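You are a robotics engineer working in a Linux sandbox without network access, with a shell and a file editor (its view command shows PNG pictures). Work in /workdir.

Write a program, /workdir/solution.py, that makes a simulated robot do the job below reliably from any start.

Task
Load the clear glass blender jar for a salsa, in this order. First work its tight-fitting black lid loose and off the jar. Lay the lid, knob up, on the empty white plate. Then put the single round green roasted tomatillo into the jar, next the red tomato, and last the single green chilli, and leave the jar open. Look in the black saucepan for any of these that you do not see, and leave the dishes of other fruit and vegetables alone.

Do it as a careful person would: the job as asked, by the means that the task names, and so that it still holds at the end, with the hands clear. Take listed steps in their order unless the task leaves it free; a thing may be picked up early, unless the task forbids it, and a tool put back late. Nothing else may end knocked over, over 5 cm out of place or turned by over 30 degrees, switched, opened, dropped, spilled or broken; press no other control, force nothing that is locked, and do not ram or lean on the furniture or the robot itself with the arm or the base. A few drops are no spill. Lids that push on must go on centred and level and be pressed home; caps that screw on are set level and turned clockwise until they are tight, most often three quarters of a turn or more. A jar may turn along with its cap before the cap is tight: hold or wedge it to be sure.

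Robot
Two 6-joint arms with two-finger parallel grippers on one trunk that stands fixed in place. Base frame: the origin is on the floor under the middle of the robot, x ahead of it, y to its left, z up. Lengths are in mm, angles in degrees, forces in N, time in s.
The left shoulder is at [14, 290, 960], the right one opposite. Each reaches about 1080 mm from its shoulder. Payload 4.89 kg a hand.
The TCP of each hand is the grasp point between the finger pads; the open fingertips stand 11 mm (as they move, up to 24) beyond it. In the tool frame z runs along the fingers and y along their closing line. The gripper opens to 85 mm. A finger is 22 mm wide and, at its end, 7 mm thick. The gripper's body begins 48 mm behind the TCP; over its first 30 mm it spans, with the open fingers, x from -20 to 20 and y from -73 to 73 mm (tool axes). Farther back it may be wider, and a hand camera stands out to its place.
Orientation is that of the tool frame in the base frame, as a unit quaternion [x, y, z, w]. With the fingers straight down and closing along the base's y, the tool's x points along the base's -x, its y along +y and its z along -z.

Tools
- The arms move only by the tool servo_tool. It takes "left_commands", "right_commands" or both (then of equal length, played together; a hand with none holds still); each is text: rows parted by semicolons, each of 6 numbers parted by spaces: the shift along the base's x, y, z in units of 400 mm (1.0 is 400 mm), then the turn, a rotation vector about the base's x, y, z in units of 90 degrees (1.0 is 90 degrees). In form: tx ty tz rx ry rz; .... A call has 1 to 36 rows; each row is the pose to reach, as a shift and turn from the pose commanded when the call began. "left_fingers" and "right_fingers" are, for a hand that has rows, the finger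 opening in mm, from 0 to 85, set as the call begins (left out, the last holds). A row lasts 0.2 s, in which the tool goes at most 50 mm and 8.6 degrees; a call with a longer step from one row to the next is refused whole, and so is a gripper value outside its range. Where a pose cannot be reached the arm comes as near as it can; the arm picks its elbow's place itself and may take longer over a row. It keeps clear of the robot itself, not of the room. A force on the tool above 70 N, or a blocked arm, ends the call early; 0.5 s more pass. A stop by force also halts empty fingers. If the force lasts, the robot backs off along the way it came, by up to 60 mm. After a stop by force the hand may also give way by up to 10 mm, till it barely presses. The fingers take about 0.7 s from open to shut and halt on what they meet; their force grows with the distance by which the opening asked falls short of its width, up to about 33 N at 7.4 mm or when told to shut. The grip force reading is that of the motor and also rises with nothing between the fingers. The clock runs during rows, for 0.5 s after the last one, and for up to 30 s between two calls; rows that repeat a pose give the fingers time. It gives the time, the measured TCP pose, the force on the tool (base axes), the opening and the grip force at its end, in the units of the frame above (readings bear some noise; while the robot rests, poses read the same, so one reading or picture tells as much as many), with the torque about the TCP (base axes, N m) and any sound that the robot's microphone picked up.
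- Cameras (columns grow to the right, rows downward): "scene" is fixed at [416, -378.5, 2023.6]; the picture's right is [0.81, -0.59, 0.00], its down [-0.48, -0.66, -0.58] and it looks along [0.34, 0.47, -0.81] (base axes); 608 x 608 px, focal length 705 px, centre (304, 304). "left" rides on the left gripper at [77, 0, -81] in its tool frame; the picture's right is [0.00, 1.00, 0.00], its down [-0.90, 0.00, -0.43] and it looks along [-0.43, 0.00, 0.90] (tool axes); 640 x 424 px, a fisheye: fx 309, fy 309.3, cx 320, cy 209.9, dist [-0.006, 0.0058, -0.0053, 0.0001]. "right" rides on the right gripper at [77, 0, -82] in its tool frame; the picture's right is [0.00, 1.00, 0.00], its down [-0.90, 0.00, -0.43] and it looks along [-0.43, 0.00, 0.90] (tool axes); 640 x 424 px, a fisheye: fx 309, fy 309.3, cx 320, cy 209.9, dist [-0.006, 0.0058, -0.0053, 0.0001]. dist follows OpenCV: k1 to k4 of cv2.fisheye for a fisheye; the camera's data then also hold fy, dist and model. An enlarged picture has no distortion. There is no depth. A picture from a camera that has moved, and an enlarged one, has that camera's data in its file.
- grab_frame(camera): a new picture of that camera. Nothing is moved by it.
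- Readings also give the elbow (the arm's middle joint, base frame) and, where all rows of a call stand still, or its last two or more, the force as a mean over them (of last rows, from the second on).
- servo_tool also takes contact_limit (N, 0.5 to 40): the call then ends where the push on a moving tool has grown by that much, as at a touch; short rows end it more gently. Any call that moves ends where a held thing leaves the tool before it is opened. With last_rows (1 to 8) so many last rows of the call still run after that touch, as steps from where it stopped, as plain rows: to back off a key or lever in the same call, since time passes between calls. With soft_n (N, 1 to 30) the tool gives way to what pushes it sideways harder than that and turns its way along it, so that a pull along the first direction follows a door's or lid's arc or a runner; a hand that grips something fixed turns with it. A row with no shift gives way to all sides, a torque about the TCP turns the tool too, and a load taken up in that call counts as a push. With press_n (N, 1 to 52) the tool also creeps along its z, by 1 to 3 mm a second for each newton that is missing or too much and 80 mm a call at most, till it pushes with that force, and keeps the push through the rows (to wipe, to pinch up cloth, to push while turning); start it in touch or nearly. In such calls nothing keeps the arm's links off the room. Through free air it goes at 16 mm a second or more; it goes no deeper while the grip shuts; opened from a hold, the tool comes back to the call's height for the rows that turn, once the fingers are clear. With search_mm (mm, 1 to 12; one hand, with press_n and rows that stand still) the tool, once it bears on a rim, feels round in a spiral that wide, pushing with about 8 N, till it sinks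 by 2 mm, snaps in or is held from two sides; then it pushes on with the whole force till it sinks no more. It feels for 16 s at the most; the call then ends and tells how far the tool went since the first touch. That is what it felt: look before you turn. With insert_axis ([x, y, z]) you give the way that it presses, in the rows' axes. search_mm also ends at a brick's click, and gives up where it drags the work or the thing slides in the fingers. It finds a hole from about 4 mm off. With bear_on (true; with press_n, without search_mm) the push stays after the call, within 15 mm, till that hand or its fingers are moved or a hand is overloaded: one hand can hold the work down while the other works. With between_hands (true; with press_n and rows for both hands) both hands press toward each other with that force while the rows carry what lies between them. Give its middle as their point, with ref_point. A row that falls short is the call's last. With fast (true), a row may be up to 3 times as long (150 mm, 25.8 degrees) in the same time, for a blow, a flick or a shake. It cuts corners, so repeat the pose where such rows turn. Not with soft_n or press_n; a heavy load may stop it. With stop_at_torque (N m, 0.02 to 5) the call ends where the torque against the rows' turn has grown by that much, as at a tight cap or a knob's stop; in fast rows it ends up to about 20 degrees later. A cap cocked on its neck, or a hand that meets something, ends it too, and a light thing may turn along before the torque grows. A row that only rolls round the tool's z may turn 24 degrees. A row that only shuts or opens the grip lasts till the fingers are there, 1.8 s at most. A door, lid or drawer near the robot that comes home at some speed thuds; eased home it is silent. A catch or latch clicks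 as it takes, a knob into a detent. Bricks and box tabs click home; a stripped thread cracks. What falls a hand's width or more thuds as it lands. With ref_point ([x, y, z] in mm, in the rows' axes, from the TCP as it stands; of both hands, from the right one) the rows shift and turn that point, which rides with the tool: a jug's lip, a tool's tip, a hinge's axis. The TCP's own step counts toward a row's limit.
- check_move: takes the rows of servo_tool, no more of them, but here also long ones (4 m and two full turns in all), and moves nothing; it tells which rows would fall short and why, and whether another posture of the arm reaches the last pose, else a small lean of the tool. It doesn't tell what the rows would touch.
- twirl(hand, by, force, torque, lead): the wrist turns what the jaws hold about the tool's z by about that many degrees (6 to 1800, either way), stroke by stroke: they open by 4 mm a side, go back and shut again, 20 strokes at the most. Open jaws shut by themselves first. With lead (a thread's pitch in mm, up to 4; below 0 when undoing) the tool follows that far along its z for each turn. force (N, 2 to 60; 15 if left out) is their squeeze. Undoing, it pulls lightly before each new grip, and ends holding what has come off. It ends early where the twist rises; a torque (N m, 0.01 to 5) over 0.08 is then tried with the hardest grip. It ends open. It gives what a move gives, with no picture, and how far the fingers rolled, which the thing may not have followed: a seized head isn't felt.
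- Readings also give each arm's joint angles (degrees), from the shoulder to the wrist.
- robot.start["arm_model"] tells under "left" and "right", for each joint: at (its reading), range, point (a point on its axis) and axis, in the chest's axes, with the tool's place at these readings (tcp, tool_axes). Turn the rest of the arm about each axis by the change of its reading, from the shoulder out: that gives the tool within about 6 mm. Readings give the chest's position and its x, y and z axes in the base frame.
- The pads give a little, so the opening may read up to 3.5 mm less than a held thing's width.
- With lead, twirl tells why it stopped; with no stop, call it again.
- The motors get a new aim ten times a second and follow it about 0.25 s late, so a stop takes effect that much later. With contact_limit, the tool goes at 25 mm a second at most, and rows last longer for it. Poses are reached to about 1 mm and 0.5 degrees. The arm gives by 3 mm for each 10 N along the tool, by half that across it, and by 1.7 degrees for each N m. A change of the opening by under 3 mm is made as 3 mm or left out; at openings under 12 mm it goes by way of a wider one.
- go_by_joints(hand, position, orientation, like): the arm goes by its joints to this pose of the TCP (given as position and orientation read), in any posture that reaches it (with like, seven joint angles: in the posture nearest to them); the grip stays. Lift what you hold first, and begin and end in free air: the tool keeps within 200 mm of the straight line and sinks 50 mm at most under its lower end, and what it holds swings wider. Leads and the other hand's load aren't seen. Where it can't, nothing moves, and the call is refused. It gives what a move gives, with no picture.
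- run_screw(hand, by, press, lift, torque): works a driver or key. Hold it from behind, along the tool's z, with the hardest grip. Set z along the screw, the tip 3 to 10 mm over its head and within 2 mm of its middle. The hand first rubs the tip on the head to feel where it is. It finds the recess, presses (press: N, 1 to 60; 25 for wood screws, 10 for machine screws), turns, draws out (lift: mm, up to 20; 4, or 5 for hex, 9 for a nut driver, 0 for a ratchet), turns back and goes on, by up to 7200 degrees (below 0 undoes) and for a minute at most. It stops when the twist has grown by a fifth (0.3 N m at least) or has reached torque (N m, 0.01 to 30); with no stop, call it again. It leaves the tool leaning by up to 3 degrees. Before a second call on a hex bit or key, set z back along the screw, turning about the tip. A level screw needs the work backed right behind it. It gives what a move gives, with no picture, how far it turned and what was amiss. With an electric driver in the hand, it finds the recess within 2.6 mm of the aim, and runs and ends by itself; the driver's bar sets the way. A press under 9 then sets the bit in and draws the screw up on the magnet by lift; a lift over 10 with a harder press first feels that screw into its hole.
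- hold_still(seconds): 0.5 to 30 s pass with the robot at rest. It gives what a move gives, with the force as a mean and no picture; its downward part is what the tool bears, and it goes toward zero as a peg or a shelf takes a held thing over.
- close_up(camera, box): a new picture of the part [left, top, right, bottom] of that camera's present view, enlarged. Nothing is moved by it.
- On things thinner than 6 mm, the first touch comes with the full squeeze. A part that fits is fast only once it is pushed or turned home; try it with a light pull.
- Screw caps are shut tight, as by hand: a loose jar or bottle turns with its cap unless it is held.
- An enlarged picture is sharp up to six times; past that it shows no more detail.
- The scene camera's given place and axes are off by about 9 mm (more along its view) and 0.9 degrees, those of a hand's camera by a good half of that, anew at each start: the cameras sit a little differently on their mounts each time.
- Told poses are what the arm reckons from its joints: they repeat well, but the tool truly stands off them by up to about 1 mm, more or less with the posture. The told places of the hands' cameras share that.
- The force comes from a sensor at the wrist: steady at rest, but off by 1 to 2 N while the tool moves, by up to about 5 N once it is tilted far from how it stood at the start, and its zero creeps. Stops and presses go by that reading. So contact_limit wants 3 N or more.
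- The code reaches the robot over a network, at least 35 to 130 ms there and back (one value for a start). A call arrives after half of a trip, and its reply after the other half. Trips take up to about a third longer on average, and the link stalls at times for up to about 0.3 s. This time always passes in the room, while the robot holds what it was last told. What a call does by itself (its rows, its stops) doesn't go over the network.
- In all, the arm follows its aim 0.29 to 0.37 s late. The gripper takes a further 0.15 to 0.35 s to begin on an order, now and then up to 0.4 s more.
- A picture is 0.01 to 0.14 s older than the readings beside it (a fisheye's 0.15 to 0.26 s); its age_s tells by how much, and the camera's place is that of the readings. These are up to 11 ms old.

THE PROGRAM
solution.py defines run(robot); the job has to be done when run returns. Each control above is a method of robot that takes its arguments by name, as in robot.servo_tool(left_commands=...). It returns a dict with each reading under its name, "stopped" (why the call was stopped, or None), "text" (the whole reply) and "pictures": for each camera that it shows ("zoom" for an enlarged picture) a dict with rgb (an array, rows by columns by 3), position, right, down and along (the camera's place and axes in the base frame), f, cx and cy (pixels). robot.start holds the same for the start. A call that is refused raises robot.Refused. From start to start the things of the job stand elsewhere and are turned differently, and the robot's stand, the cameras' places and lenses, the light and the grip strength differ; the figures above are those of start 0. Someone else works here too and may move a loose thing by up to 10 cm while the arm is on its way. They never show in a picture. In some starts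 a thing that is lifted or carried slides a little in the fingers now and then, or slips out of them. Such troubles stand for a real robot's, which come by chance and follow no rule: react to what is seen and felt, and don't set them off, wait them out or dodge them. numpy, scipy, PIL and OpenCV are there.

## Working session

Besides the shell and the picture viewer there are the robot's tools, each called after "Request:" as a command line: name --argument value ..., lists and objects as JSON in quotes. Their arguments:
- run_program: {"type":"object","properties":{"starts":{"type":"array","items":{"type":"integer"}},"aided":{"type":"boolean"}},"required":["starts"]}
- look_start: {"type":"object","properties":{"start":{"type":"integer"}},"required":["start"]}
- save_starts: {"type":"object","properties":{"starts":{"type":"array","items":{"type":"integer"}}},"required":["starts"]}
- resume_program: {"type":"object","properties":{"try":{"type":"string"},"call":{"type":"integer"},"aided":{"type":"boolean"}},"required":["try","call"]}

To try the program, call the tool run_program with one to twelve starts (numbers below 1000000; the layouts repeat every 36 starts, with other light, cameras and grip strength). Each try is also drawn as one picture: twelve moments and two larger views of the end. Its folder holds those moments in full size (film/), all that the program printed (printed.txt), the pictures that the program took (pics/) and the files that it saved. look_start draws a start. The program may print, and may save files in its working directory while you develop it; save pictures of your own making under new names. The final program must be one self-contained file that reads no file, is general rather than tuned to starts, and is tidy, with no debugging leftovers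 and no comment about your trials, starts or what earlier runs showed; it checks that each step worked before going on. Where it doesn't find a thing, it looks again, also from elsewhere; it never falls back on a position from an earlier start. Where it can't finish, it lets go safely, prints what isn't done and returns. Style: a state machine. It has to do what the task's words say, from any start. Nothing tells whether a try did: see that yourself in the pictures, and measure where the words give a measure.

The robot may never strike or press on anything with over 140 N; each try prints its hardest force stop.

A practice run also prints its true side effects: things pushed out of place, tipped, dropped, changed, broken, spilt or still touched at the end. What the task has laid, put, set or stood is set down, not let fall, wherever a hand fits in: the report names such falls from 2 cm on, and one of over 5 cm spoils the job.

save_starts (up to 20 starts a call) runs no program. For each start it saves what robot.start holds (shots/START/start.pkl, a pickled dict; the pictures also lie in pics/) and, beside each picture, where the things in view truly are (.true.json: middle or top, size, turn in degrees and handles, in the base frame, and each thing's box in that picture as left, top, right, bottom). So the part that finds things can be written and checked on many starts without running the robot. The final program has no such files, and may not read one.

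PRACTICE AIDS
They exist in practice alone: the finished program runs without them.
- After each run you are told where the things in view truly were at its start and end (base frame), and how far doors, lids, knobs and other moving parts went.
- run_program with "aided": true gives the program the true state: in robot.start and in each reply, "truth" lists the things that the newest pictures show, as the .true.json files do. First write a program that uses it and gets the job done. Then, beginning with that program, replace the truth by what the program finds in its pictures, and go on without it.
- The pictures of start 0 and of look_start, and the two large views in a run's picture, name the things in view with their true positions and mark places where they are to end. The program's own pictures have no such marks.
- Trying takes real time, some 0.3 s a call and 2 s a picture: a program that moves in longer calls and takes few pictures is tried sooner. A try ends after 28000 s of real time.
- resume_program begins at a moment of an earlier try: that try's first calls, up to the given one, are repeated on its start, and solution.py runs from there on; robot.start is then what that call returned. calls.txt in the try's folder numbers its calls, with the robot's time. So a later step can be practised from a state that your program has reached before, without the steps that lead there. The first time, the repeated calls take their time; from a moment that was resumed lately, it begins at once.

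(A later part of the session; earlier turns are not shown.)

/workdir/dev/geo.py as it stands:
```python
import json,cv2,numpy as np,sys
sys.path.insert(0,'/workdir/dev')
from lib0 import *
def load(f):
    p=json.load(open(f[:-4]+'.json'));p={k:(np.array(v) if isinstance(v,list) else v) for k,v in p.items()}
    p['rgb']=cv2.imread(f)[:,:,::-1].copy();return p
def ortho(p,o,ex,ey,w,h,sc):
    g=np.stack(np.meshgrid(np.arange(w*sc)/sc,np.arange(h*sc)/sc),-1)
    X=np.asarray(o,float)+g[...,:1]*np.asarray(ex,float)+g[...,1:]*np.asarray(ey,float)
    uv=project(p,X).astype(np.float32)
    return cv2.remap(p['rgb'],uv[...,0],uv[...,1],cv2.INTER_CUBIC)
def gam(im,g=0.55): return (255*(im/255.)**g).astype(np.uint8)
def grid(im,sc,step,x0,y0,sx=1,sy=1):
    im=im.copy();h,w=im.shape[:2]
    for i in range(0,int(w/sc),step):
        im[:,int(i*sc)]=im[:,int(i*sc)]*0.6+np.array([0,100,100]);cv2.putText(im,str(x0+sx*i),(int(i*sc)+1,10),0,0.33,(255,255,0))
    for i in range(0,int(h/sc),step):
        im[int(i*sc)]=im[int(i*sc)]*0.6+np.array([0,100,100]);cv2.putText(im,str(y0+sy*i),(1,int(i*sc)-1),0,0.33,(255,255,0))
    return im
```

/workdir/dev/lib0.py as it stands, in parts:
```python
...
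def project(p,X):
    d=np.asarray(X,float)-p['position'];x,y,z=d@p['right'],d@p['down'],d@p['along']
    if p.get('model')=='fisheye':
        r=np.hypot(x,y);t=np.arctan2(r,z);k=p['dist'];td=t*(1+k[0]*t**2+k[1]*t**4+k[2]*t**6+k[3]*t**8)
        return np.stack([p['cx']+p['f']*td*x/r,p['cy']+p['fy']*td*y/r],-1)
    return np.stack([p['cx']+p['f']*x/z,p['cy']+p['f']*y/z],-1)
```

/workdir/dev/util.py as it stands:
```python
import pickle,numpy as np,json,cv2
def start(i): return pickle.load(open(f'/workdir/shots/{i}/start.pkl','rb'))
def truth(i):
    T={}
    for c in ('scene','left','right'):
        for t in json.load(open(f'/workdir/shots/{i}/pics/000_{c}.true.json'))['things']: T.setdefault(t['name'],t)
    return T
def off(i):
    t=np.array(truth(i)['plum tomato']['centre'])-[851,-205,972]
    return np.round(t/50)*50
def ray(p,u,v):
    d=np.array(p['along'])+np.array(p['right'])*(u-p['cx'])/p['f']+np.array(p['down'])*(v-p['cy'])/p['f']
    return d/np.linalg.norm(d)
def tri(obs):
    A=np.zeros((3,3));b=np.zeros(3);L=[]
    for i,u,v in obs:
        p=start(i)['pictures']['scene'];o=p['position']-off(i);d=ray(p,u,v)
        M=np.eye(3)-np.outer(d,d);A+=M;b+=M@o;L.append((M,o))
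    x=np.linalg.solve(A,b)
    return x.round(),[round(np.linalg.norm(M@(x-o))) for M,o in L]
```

```bash
cd /workdir; python3 - <<'E'
import sys,glob;sys.path.insert(0,'/workdir/dev')
from geo import *
from util import start
tiles=[]
for i in (0,1,2,3,7,9):
  for h in ('left','right'):
    s=start(i);p=s['pictures'][h];P=np.array(s[h+'_position']);R=Rot.from_quat(s[h+'_orientation']).as_matrix()
    print(i,h,(R.T@(p['position']-P)).round(1),(R.T@p['along']).round(3),p['f'],p['fy'],p['cx'],p['cy'],p['dist'],p['rgb'].shape)
    im=cv2.resize(gam(p['rgb'],0.5)[230:400,110:530],None,fx=1.4,fy=1.4,interpolation=cv2.INTER_CUBIC)
    for sy in (-1,1):
        for x,y,z in [(11,42.5,11),(-11,42.5,11),(11,49.5,11),(11,42.5,-26),(11,49.5,-26),(-11,42.5,-26)]:
            u,v=project(p,P+R@[x,sy*y,z]);cv2.circle(im,(int((u-110)*1.4),int((v-230)*1.4)),2,(0,255,0),-1)
    tiles.append(im)
cv2.imwrite('/workdir/view/a.png',np.vstack([np.hstack(tiles[k:k+3]) for k in range(0,12,3)])[:,:,::-1])
E
```

```text
0 left [ 76.4  -0.  -81.5] [-0.431  0.001  0.902] 309.0 309.3 320.0 209.9 [-0.006   0.0058 -0.0053  0.0001] (424, 640, 3)
0 right [ 76.7  -0.5 -81.3] [-0.431  0.     0.903] 309.0 309.3 320.0 209.9 [-0.006   0.0058 -0.0053  0.0001] (424, 640, 3)
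1 left [ 76.7  -0.6 -81.4] [-0.431 -0.     0.903] 309.0 309.3 320.0 209.9 [-0.006   0.0058 -0.0053  0.0001] (424, 640, 3)
1 right [ 77.1  -0.4 -81.3] [-0.431 -0.     0.902] 309.0 309.3 320.0 209.9 [-0.006   0.0058 -0.0053  0.0001] (424, 640, 3)
2 left [ 77.3   0.3 -81.7] [-0.429 -0.001  0.903] 309.0 309.3 320.0 209.9 [-0.006   0.0058 -0.0053  0.0001] (424, 640, 3)
2 right [ 76.8   0.6 -81.2] [-0.43  -0.002  0.903] 309.0 309.3 320.0 209.9 [-0.006   0.0058 -0.0053  0.0001] (424, 640, 3)
3 left [ 77.5  -0.3 -81.6] [-0.431  0.001  0.902] 309.0 309.3 320.0 209.9 [-0.006   0.0058 -0.0053  0.0001] (424, 640, 3)
3 right [ 77.7   0.2 -81.2] [-0.431  0.     0.902] 309.0 309.3 320.0 209.9 [-0.006   0.0058 -0.0053  0.0001] (424, 640, 3)
7 left [ 76.5  -0.4 -81.7] [-0.428  0.001  0.904] 309.0 309.3 320.0 209.9 [-0.006   0.0058 -0.0053  0.0001] (424, 640, 3)
7 right [ 77.1  -0.6 -81.4] [-0.428  0.001  0.904] 309.0 309.3 320.0 209.9 [-0.006   0.0058 -0.0053  0.0001] (424, 640, 3)
9 left [ 77.1   0.4 -81.4] [-0.431  0.     0.902] 309.0 309.3 320.0 209.9 [-0.006   0.0058 -0.0053  0.0001] (424, 640, 3)
9 right [ 76.9   0.5 -81.3] [-0.432  0.001  0.902] 309.0 309.3 320.0 209.9 [-0.006   0.0058 -0.0053  0.0001] (424, 640, 3)
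```

View /workdir/view/a.png

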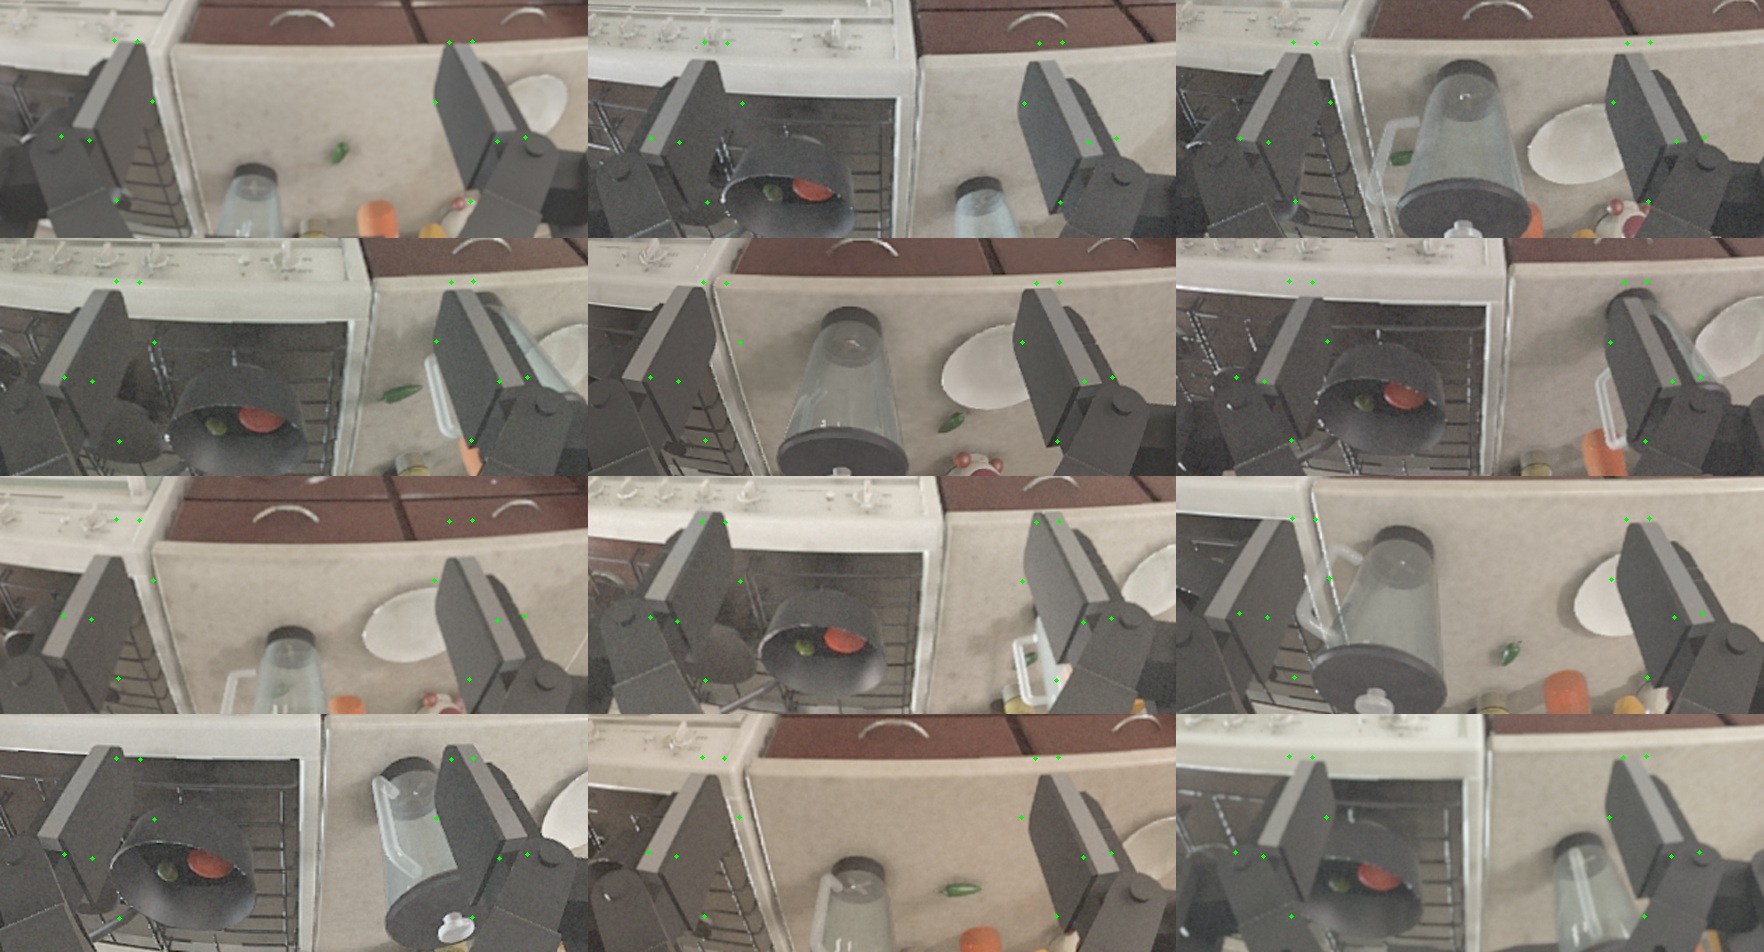

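```bash
cd /workdir && ls && ls dev && ls runs && cat dev/lib0.py && cat dev/util.py dev/geo.py dev/tile.py
```

```text
dev
pics
runs
shots
solution.py
start0
view
e1.py
e10.py
e2.py
e3.py
e4.py
e5.py
e6.py
e7.py
e8.py
e9.py
geo.py
lib0.py
mont.py
tab.py
tile.py
util.py
003_start1
004_start1
005_start1
006_start1
007_start1
008_start1
009_start41
009_start5
009_start7
009_start9
010_start7
011_start7
012_start7
013_start7
014_start7
import numpy as np, time
from scipy.spatial.transform import Rotation as Rot
Z=np.array([0,0,1.])
def unit(v):
    v=np.asarray(v,float); return v/np.linalg.norm(v)
def orient(az,pitch,roll=0):
    """z heads to azimuth az, pitch below horizontal; roll 0: camera underneath / toward the robot"""
    a,p=np.radians([az,pitch])
    z=np.array([np.cos(a)*np.cos(p),np.sin(a)*np.cos(p),-np.sin(p)])
    y=np.array([-np.sin(a),np.cos(a),0])
    return np.c_[np.cross(y,z),y,z]@Rot.from_euler('z',roll,degrees=True).as_matrix()
def ik(hand,p,R):
    s=1 if hand=='left' else -1
    B=np.array([60,420*s,960.]);z=R[:,2];W=p-242*z-B
    r=np.hypot(W[0],W[1]);phi=np.arctan2(W[1],W[0])+s*np.arcsin(134/r)
    u=np.array([np.cos(phi),np.sin(phi),0]);n=np.array([-u[1],u[0],0])
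    e=unit(np.cross(z,n));w=W-100*e;a,h=w@u,w[2];d=np.hypot(a,h)
    c=(d*d-425**2-392**2)/(2*425*392)
    if abs(c)>1: return None,d
    q4=np.arccos(c);q2=np.arctan2(a,h)-np.arctan2(392*np.sin(q4),425+392*np.cos(q4))
    q5=q2+q4+np.arctan2(e[2],e@u);q6=np.arccos(-s*z@n)
    x=R[:,0];q7=np.arctan2(np.cross(-e,x)@z,-e@x)*-s
    return np.degrees([-s*phi,q2,0,q4,q5,q6,q7]),d
class Bot:
    def __init__(s,robot):
        s.r=robot;s.last=robot.start;s.truth={};s.note(robot.start);s.cmd={h:s.pose(h) for h in ('left','right')}
    def note(s,r):
        s.last=r
        t=r.get('truth')
        if t:
            for x in (t['things'] if isinstance(t,dict) and 'things' in t else t):
                if isinstance(x,dict): s.truth[x['name']]=x
        return r
    def pose(s,h):
        return np.array(s.last[h+'_position']),Rot.from_quat(s.last[h+'_orientation']).as_matrix()
    def F(s,h): return np.array(s.last[h+'_wrist_force'])
    def move(s,h,p=None,R=None,fingers=None,step=45,astep=8,hold=0,**kw):
        p0,R0=s.cmd[h]
        p=p0 if p is None else np.asarray(p,float);R=R0 if R is None else R
        rv=Rot.from_matrix(R@R0.T).as_rotvec(degrees=True)
        n=max(1,int(np.ceil(max(np.linalg.norm(p-p0)/step,np.linalg.norm(rv)/astep))))
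        if n+hold>36:
            f=(36-hold)/n*0.999
            s.move(h,p0+(p-p0)*f,Rot.from_rotvec(rv*f,degrees=True).as_matrix()@R0,fingers,step,astep,**kw)
            return s.move(h,p,R,None,step,astep,hold,**kw)
        rows=[np.r_[(p-p0)/400,rv/90]*min(1,(i+1)/n) for i in range(n+hold)]
        a={h+'_commands':';'.join(' '.join('%.5f'%v for v in r) for r in rows)}
        if fingers is not None: a[h+'_fingers']=fingers
        r=s.note(s.r.servo_tool(**a,**kw))
        s.cmd[h]=s.pose(h) if r['stopped'] else (p,R)
        s.show(h,p)
        return r
    def show(s,h,p=None):
        r=s.last
        print(h,'t',r['clock'],'p',r[h+'_position'],'err',None if p is None else round(np.linalg.norm(p-s.pose(h)[0]),1),'F',r[h+'_wrist_force'],'T',r[h+'_wrist_torque'],'op',r[h+'_opening'],r[h+'_grip_force'],'stop',r['stopped'])
    def grab(s,c):
        r=s.r.grab_frame(camera=c); t=s.last; s.note(r); s.last={**t,**r}; return r['pictures'][c]
    def tr(s,*names):
        for n in names:
            t=s.truth.get(n); print('   ',n,t and (t['centre'],t['yaw'],t['tilt']))
    def rel(s,h,d=(0,0,0),rv=(0,0,0),about=None,**kw):
        p,R=s.cmd[h];Q=Rot.from_rotvec(rv,degrees=True).as_matrix()
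        c=p if about is None else np.asarray(about,float)
        return s.move(h,c+Q@(p-c)+np.asarray(d,float),Q@R,**kw)
    def zoom(s,c,box):
        r=s.r.close_up(camera=c,box=[int(v) for v in np.clip(box,0,[608]*4 if c=='scene' else [640,424,640,424])]);return r['pictures']['zoom']
def project(p,X):
    d=np.asarray(X,float)-p['position'];x,y,z=d@p['right'],d@p['down'],d@p['along']
    if p.get('model')=='fisheye':
        r=np.hypot(x,y);t=np.arctan2(r,z);k=p['dist'];td=t*(1+k[0]*t**2+k[1]*t**4+k[2]*t**6+k[3]*t**8)
        return np.stack([p['cx']+p['f']*td*x/r,p['cy']+p['fy']*td*y/r],-1)
    return np.stack([p['cx']+p['f']*x/z,p['cy']+p['f']*y/z],-1)
import pickle,numpy as np,json,cv2
def start(i): return pickle.load(open(f'/workdir/shots/{i}/start.pkl','rb'))
def truth(i):
    T={}
    for c in ('scene','left','right'):
        for t in json.load(open(f'/workdir/shots/{i}/pics/000_{c}.true.json'))['things']: T.setdefault(t['name'],t)
    return T
def off(i):
    t=np.array(truth(i)['plum tomato']['centre'])-[851,-205,972]
    return np.round(t/50)*50
def ray(p,u,v):
    d=np.array(p['along'])+np.array(p['right'])*(u-p['cx'])/p['f']+np.array(p['down'])*(v-p['cy'])/p['f']
    return d/np.linalg.norm(d)
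def tri(obs):
    A=np.zeros((3,3));b=np.zeros(3);L=[]
    for i,u,v in obs:
        p=start(i)['pictures']['scene'];o=p['position']-off(i);d=ray(p,u,v)
        M=np.eye(3)-np.outer(d,d);A+=M;b+=M@o;L.append((M,o))
    x=np.linalg.solve(A,b)
    return x.round(),[round(np.linalg.norm(M@(x-o))) for M,o in L]
import json,cv2,numpy as np,sys
sys.path.insert(0,'/workdir/dev')
from lib0 import *
def load(f):
    p=json.load(open(f[:-4]+'.json'));p={k:(np.array(v) if isinstance(v,list) else v) for k,v in p.items()}
    p['rgb']=cv2.imread(f)[:,:,::-1].copy();return p
def ortho(p,o,ex,ey,w,h,sc):
    g=np.stack(np.meshgrid(np.arange(w*sc)/sc,np.arange(h*sc)/sc),-1)
    X=np.asarray(o,float)+g[...,:1]*np.asarray(ex,float)+g[...,1:]*np.asarray(ey,float)
    uv=project(p,X).astype(np.float32)
    return cv2.remap(p['rgb'],uv[...,0],uv[...,1],cv2.INTER_CUBIC)
def gam(im,g=0.55): return (255*(im/255.)**g).astype(np.uint8)
def grid(im,sc,step,x0,y0,sx=1,sy=1):
    im=im.copy();h,w=im.shape[:2]
    for i in range(0,int(w/sc),step):
        im[:,int(i*sc)]=im[:,int(i*sc)]*0.6+np.array([0,100,100]);cv2.putText(im,str(x0+sx*i),(int(i*sc)+1,10),0,0.33,(255,255,0))
    for i in range(0,int(h/sc),step):
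        im[int(i*sc)]=im[int(i*sc)]*0.6+np.array([0,100,100]);cv2.putText(im,str(y0+sy*i),(1,int(i*sc)-1),0,0.33,(255,255,0))
    return im
import sys,cv2,numpy as np
# tile.py out cols scale files...
out,cols,sc=sys.argv[1],int(sys.argv[2]),float(sys.argv[3])
ims=[]
for f in sys.argv[4:]:
    im=cv2.imread(f); im=cv2.resize(im,None,fx=sc,fy=sc,interpolation=cv2.INTER_AREA if sc<1 else cv2.INTER_CUBIC)
    cv2.putText(im,'/'.join(f.split('/')[-3::2])[:-4],(4,14),0,0.45,(0,255,255),1); ims.append(im)
H=max(i.shape[0] for i in ims);W=max(i.shape[1] for i in ims)
rows=(len(ims)+cols-1)//cols
C=np.zeros((rows*H,cols*W,3),np.uint8)
for k,im in enumerate(ims): C[k//cols*H:k//cols*H+im.shape[0],k%cols*W:k%cols*W+im.shape[1]]=im
cv2.imwrite(out,C)
```

```bash
cd /workdir && cat dev/e10.py && cat shots/7/pics/000_scene.true.json 2>/dev/null | head -150; ls shots/7/pics
```

```text
def run(robot):
    b=Bot(robot)
    def st(): b.tr('blender jar')
    c=np.array([705,45,1135.])
    T={'roasted tomatillo':np.array([839,-334,964.]),'plum tomato':np.array([801,-255,972.])}
    for n,w,gs,dz,R in (('roasted tomatillo',55,(42,38,35,32),8,orient(-35,70,0)),('plum tomato',70,(52,48,45,42),3,orient(-92,90,0))):
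        p=T[n]
        b.move('right',p-R[:,2]*150,R,fingers=w)
        b.move('right',p+[0,0,dz]-R[:,2]*25,R,step=25)
        b.move('right',p+[0,0,dz],R,contact_limit=5)
        for g in gs: b.move('right',fingers=g,hold=1)
        Rt=orient(30,55,0 if n[0]=='r' else -90)
        b.move('right',p-R[:,2]*150,R)
        b.move('right',[680,-200,1200],Rt)
        b.move('right',[c[0],c[1],1200],Rt)
        b.move('right',[c[0],c[1],1170],Rt)
        r=b.move('right',fingers=g+15,hold=3);print(r.get('heard'))
        b.move('right',[680,-200,1200],Rt)
        b.tr(n)
    b.move('right',[450,-300,1250],orient(0,80,0))
    R=orient(-50,50,0);n=R[:,1]
    p=c+n*69+[0,0,-6]
    b.move('left',p+[0,100,70],R,fingers=30)
    b.move('left',p+[0,0,50],R)
    b.grab('left')
    b.move('left',p,R,step=15)
    b.move('left',fingers=0,hold=3);st()
    for i in range(4): b.rel('left',rv=[0,0,15],about=c,astep=4);st()
    b.move('left',fingers=30,hold=2);st()
    b.rel('left',[0,0,50]);st()
{"time_s": 0.0, "things": [{"name": "blender jar", "centre": [686.0, 29.0, 1017.0], "size": [194.0, 146.0, 235.0], "yaw": -137.0, "tilt": 0, "foot_top_z": [900.0, 1135.0], "handles": [[626.0, -28.0, 1047.0]], "box": [296, 228, 398, 348]}, {"name": "blender lid", "centre": [704.0, 45.0, 1150.0], "size": [152.0, 152.0, 46.0], "yaw": -137.0, "tilt": 0, "foot_top_z": [1127.0, 1173.0], "handles": [[704.0, 45.0, 1168.0]], "box": [293, 207, 385, 274]}, {"name": "enamel plate", "centre": [791.0, 421.0, 911.0], "size": [210.0, 200.0, 23.0], "yaw": 136.0, "tilt": 0, "foot_top_z": [900.0, 922.0], "box": [156, 429, 287, 553]}, {"name": "roasted tomatillo", "centre": [839.0, -334.0, 964.0], "size": [37.0, 37.0, 31.0], "yaw": -93.0, "tilt": 29, "foot_top_z": [938.0, 989.0], "box": [313, 163, 329, 177]}, {"name": "plum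 tomato", "centre": [801.0, -255.0, 972.0], "size": [72.0, 50.0, 50.0], "yaw": -95.0, "tilt": 67, "foot_top_z": [939.0, 1005.0], "box": [317, 178, 341, 193]}, {"name": "jalapeno chilli", "centre": [950.0, 220.0, 911.0], "size": [75.0, 28.0, 26.0], "yaw": -8.0, "tilt": 6, "foot_top_z": [894.0, 928.0], "box": [166, 357, 206, 379]}]}000_left.json
000_left.png
000_left.true.json
000_right.json
000_right.png
000_right.true.json
000_scene.json
000_scene.png
000_scene.true.json
```

```bash
cd /workdir && python dev/tile.py view/a.png 3 1.0 shots/0/pics/000_scene.png shots/3/pics/000_scene.png shots/7/pics/000_scene.png shots/10/pics/000_scene.png shots/18/pics/000_scene.png shots/27/pics/000_scene.png && cat > dev/lay.py <<'E'
import sys; sys.path.insert(0,'dev')
from util import *
for i in range(36):
    T=truth(i); o=off(i)
    def g(n):
        t=T.get(n); return (t['centre'],t['yaw'],t['tilt']) if t else None
    j=T.get('blender lid'); jj=T.get('blender jar')
    h=np.array(jj['handles'][0])-np.array(j['centre'])
    s=start(i)
    print(i,o[:2],'jar',j['centre'][:2],'hd',round(np.degrees(np.arctan2(h[1],h[0]))),'plate',g('enamel plate') and g('enamel plate')[0][:2],'chilli',g('jalapeno chilli') and (g('jalapeno chilli')[0][:2],g('jalapeno chilli')[1]), 'cam',np.round(s['pictures']['scene']['position']), [k for k in T if k not in ('blender jar','blender lid','enamel plate','roasted tomatillo','plum tomato','jalapeno chilli')])
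E
python dev/lay.py
```

```text
0 [50.  0.] jar [1022.0, 99.0] hd -13 plate [849.0, 638.0] chilli ([936.0, 270.0], -8.0) cam [ 416. -378. 2024.] []
1 [0. 0.] jar [709.0, 139.0] hd -87 plate [845.0, 348.0] chilli ([870.0, 38.0], 110.0) cam [ 532.  960. 2194.] []
2 [  0. -50.] jar [727.0, 128.0] hd -38 plate [809.0, 379.0] chilli ([969.0, 308.0], -22.0) cam [ 338.  765. 1792.] []
3 [50.  0.] jar [915.0, 202.0] hd -93 plate [868.0, 440.0] chilli ([1088.0, 172.0], -29.0) cam [ 261. -426. 1904.] []
4 [0. 0.] jar [854.0, 298.0] hd -13 plate [765.0, 709.0] chilli ([994.0, 487.0], -88.0) cam [-185. 1550. 2252.] []
5 [0. 0.] jar [820.0, 91.0] hd -159 plate [795.0, 455.0] chilli ([853.0, 258.0], 4.0) cam [ 208.  904. 2269.] []
6 [50.  0.] jar [979.0, 182.0] hd -12 plate [823.0, 550.0] chilli ([959.0, 320.0], -94.0) cam [ 306. -950. 1875.] []
7 [-50. -50.] jar [704.0, 45.0] hd -137 plate [791.0, 421.0] chilli ([950.0, 220.0], -8.0) cam [ 521.  817. 1916.] []
8 [0. 0.] jar [832.0, 147.0] hd -92 plate [861.0, 685.0] chilli ([899.0, 408.0], 45.0) cam [-183. 1564. 2230.] []
9 [0. 0.] jar [877.0, 131.0] hd -157 plate [877.0, 702.0] chilli ([917.0, 322.0], 88.0) cam [ 573.  967. 2056.] []
10 [0. 0.] jar [777.0, 120.0] hd 176 plate [865.0, 536.0] chilli ([1015.0, 31.0], -102.0) cam [ 562. -640. 1869.] []
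11 [0. 0.] jar [848.0, 183.0] hd -126 plate [786.0, 616.0] chilli ([1041.0, 200.0], -166.0) cam [ 331. -774. 2128.] []
12 [ 50. -50.] jar [909.0, 90.0] hd -81 plate [926.0, 581.0] chilli ([950.0, 321.0], 90.0) cam [ 287. -531. 1974.] []
13 [0. 0.] jar [863.0, 87.0] hd 40 plate [746.0, 662.0] chilli ([919.0, 596.0], 126.0) cam [ 484. -531. 1908.] []
14 [0. 0.] jar [745.0, 113.0] hd -3 plate [786.0, 548.0] chilli ([936.0, 184.0], -97.0) cam [ 232.  760. 1994.] []
15 [  0. -50.] jar [777.0, 18.0] hd 96 plate [879.0, 575.0] chilli ([841.0, 337.0], -110.0) cam [ 357. -624. 1907.] []
16 [  0. -50.] jar [903.0, 15.0] hd 24 plate [873.0, 516.0] chilli ([949.0, 227.0], -174.0) cam [ -78. 1024. 2013.] []
17 [0. 0.] jar [755.0, 173.0] hd 50 plate [764.0, 623.0] chilli ([1061.0, 191.0], 3.0) cam [ 457. -424. 1987.] []
18 [-50. -50.] jar [803.0, 38.0] hd -178 plate [699.0, 382.0] chilli ([989.0, 169.0], 178.0) cam [ 387.  732. 1848.] []
19 [-50. -50.] jar [725.0, 3.0] hd 72 plate [776.0, 580.0] chilli ([894.0, 94.0], 166.0) cam [ 321. -674. 1779.] []
20 [  0. -50.] jar [828.0, 62.0] hd -29 plate [784.0, 423.0] chilli ([1013.0, 237.0], -44.0) cam [ 774.  845. 1876.] []
21 [50.  0.] jar [774.0, 124.0] hd -20 plate [823.0, 396.0] chilli ([1035.0, 528.0], -93.0) cam [ 820.  860. 1951.] []
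22 [0. 0.] jar [759.0, 211.0] hd -172 plate [769.0, 502.0] chilli ([1002.0, 163.0], 173.0) cam [ 498. -520. 1904.] []
23 [  0. -50.] jar [826.0, 39.0] hd -10 plate [797.0, 486.0] chilli ([770.0, 268.0], -85.0) cam [ 270. -461. 1987.] []
24 [0. 0.] jar [880.0, 37.0] hd 47 plate [782.0, 593.0] chilli ([740.0, 261.0], -163.0) cam [ 477.  799. 2033.] []
25 [-50. -50.] jar [713.0, 32.0] hd -70 plate [718.0, 511.0] chilli ([880.0, 286.0], 120.0) cam [ 601. -580. 1927.] []
26 [50.  0.] jar [947.0, 125.0] hd 55 plate [865.0, 643.0] chilli ([1034.0, 487.0], -83.0) cam [ 269.  790. 2000.] []
27 [  -0. -200.] jar [797.0, 98.0] hd 103 plate [768.0, 465.0] chilli ([964.0, 8.0], 140.0) cam [ 242. -430. 2066.] []
28 [ -50. -150.] jar [867.0, -53.0] hd 54 plate [697.0, 401.0] chilli ([961.0, 202.0], 141.0) cam [ 870.  774. 1852.] []
29 [   0. -100.] jar [797.0, -56.0] hd 133 plate [802.0, 386.0] chilli ([995.0, -4.0], 138.0) cam [ 262. -918. 2071.] []
30 [50.  0.] jar [783.0, 118.0] hd -28 plate [884.0, 362.0] chilli ([980.0, 80.0], -101.0) cam [ 828.  746. 1958.] []
31 [0. 0.] jar [906.0, 72.0] hd 161 plate [819.0, 494.0] chilli ([913.0, 260.0], 26.0) cam [ 115.  757. 1815.] []
32 [  0. -50.] jar [762.0, 133.0] hd 25 plate [850.0, 639.0] chilli ([944.0, 340.0], -10.0) cam [ -20.  834. 1856.] []
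33 [50.  0.] jar [874.0, 59.0] hd 142 plate [856.0, 715.0] chilli ([1000.0, 293.0], -18.0) cam [ 318. -450. 2003.] []
34 [50.  0.] jar [885.0, 72.0] hd 6 plate [809.0, 434.0] chilli ([1082.0, 232.0], 152.0) cam [ -12.  935. 1915.] []
35 [50.  0.] jar [983.0, 104.0] hd -106 plate [878.0, 554.0] chilli ([957.0, 303.0], 87.0) cam [  547. -1018.  1925.] []
```

View /workdir/view/a.png

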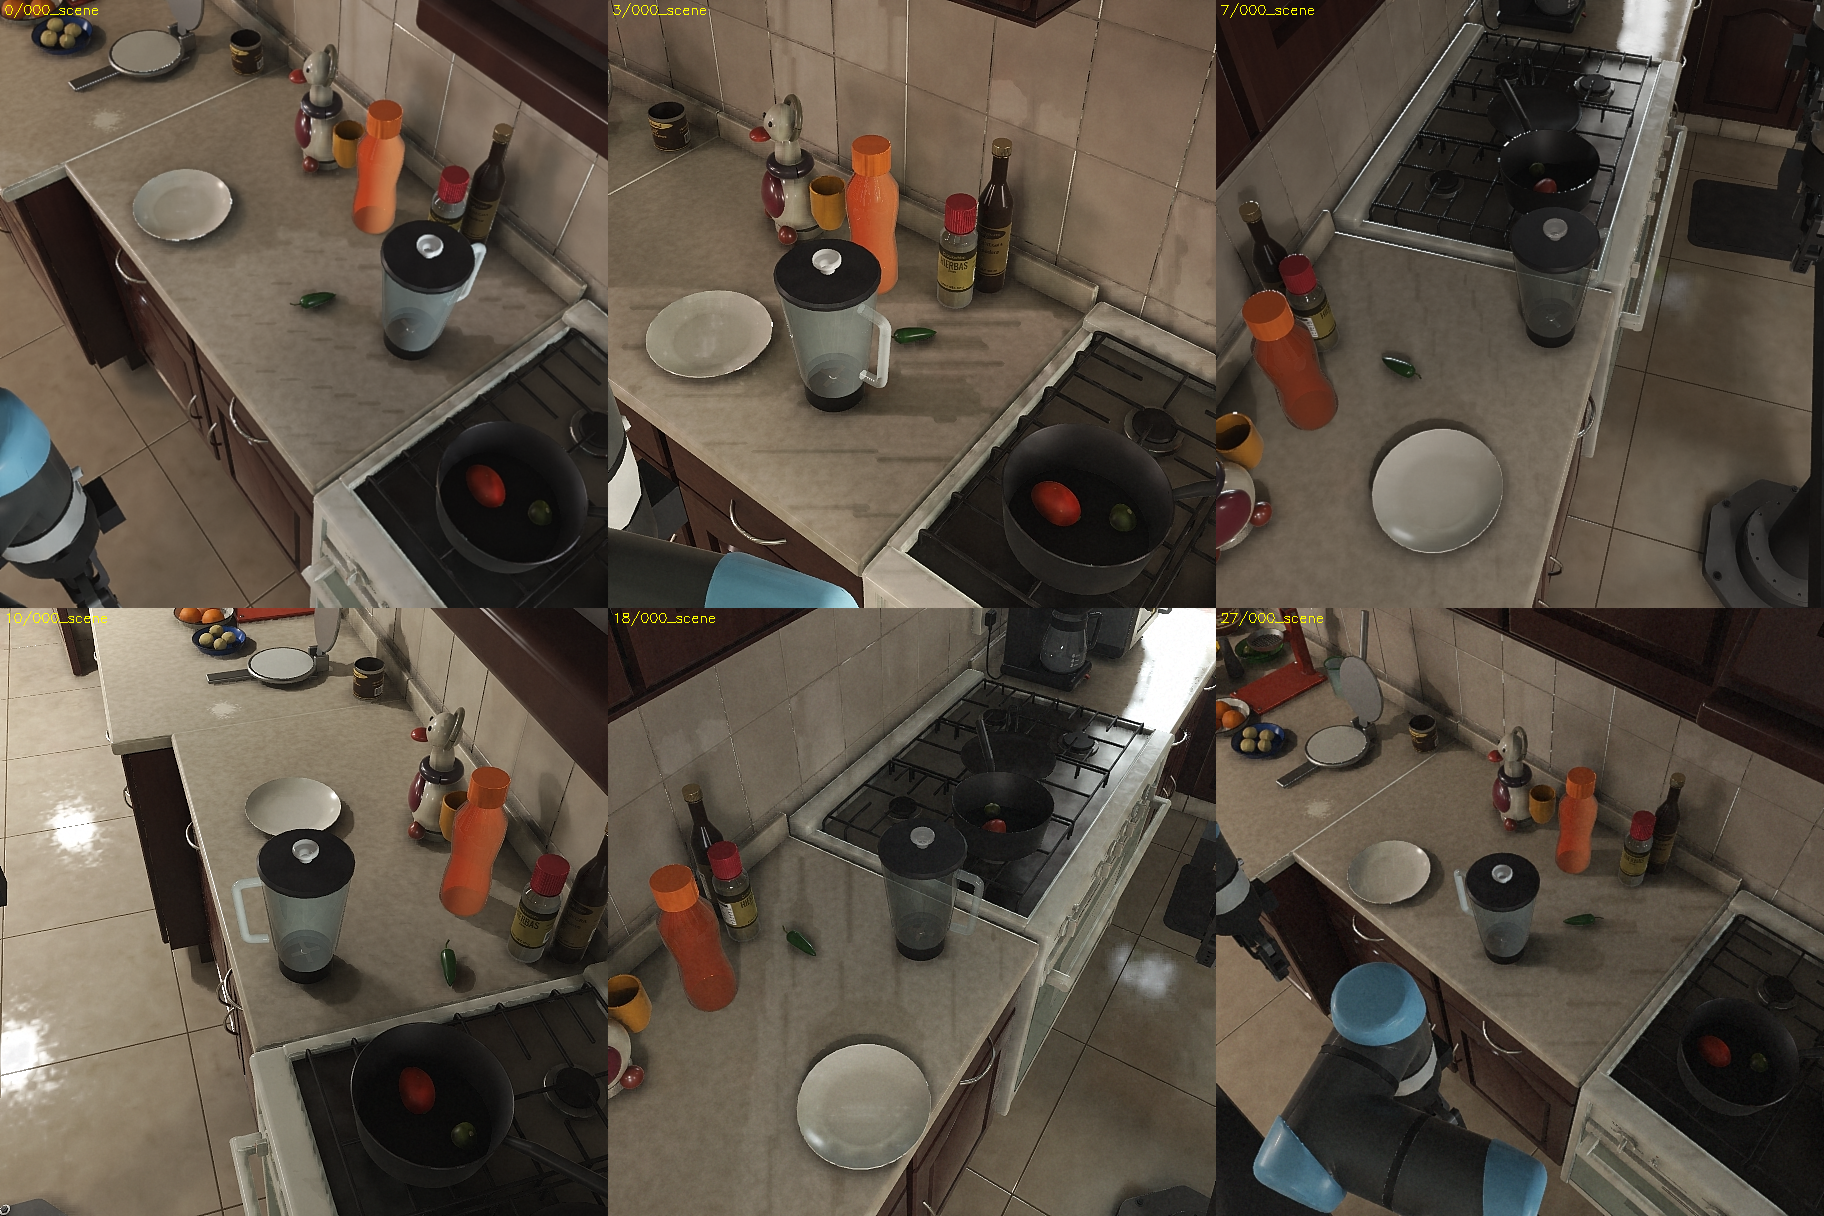

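```bash
cd /workdir && python dev/tile.py view/a.png 3 1.0 shots/0/pics/000_left.png shots/3/pics/000_left.png shots/7/pics/000_right.png shots/10/pics/000_right.png shots/18/pics/000_left.png shots/27/pics/000_right.png; ls runs/*/pics | head -120
```

```text
runs/003_start1/pics:
000_left.json
000_left.png
000_right.json
000_right.png
000_scene.json
000_scene.png
002_left.json
002_left.png
003_scene.json
003_scene.png

runs/004_start1/pics:
000_left.json
000_left.png
000_right.json
000_right.png
000_scene.json
000_scene.png
002_left.json
002_left.png
004_left.json
004_left.png
007_left.json
007_left.png
010_scene.json
010_scene.png
012_scene.json
012_scene.png
014_scene.json
014_scene.png
016_scene.json
016_scene.png
018_scene.json
018_scene.png
020_scene.json
020_scene.png
022_scene.json
022_scene.png
024_scene.json
024_scene.png

runs/005_start1/pics:
000_left.json
000_left.png
000_right.json
000_right.png
000_scene.json
000_scene.png
002_right.json
002_right.png

runs/006_start1/pics:
000_left.json
000_left.png
000_right.json
000_right.png
000_scene.json
000_scene.png
002_right.json
002_right.png
003_zoom.json
003_zoom.png
005_right.json
005_right.png
006_zoom.json
006_zoom.png
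009_right.json
009_right.png
017_scene.json
017_scene.png
019_scene.json
019_scene.png
021_scene.json
021_scene.png
023_scene.json
023_scene.png
025_scene.json
025_scene.png
027_scene.json
027_scene.png
029_scene.json
029_scene.png
031_scene.json
031_scene.png

runs/007_start1/pics:
000_left.json
000_left.png
000_right.json
000_right.png
000_scene.json
000_scene.png
008_scene.json
008_scene.png
011_right.json
011_right.png
015_right.json
015_right.png
020_scene.json
020_scene.png
024_scene.json
024_scene.png
028_scene.json
028_scene.png
032_scene.json
032_scene.png
034_scene.json
034_scene.png
044_scene.json
044_scene.png

runs/008_start1/pics:
000_left.json
000_left.png
000_right.json
000_right.png
000_scene.json
000_scene.png
007_right.json
```

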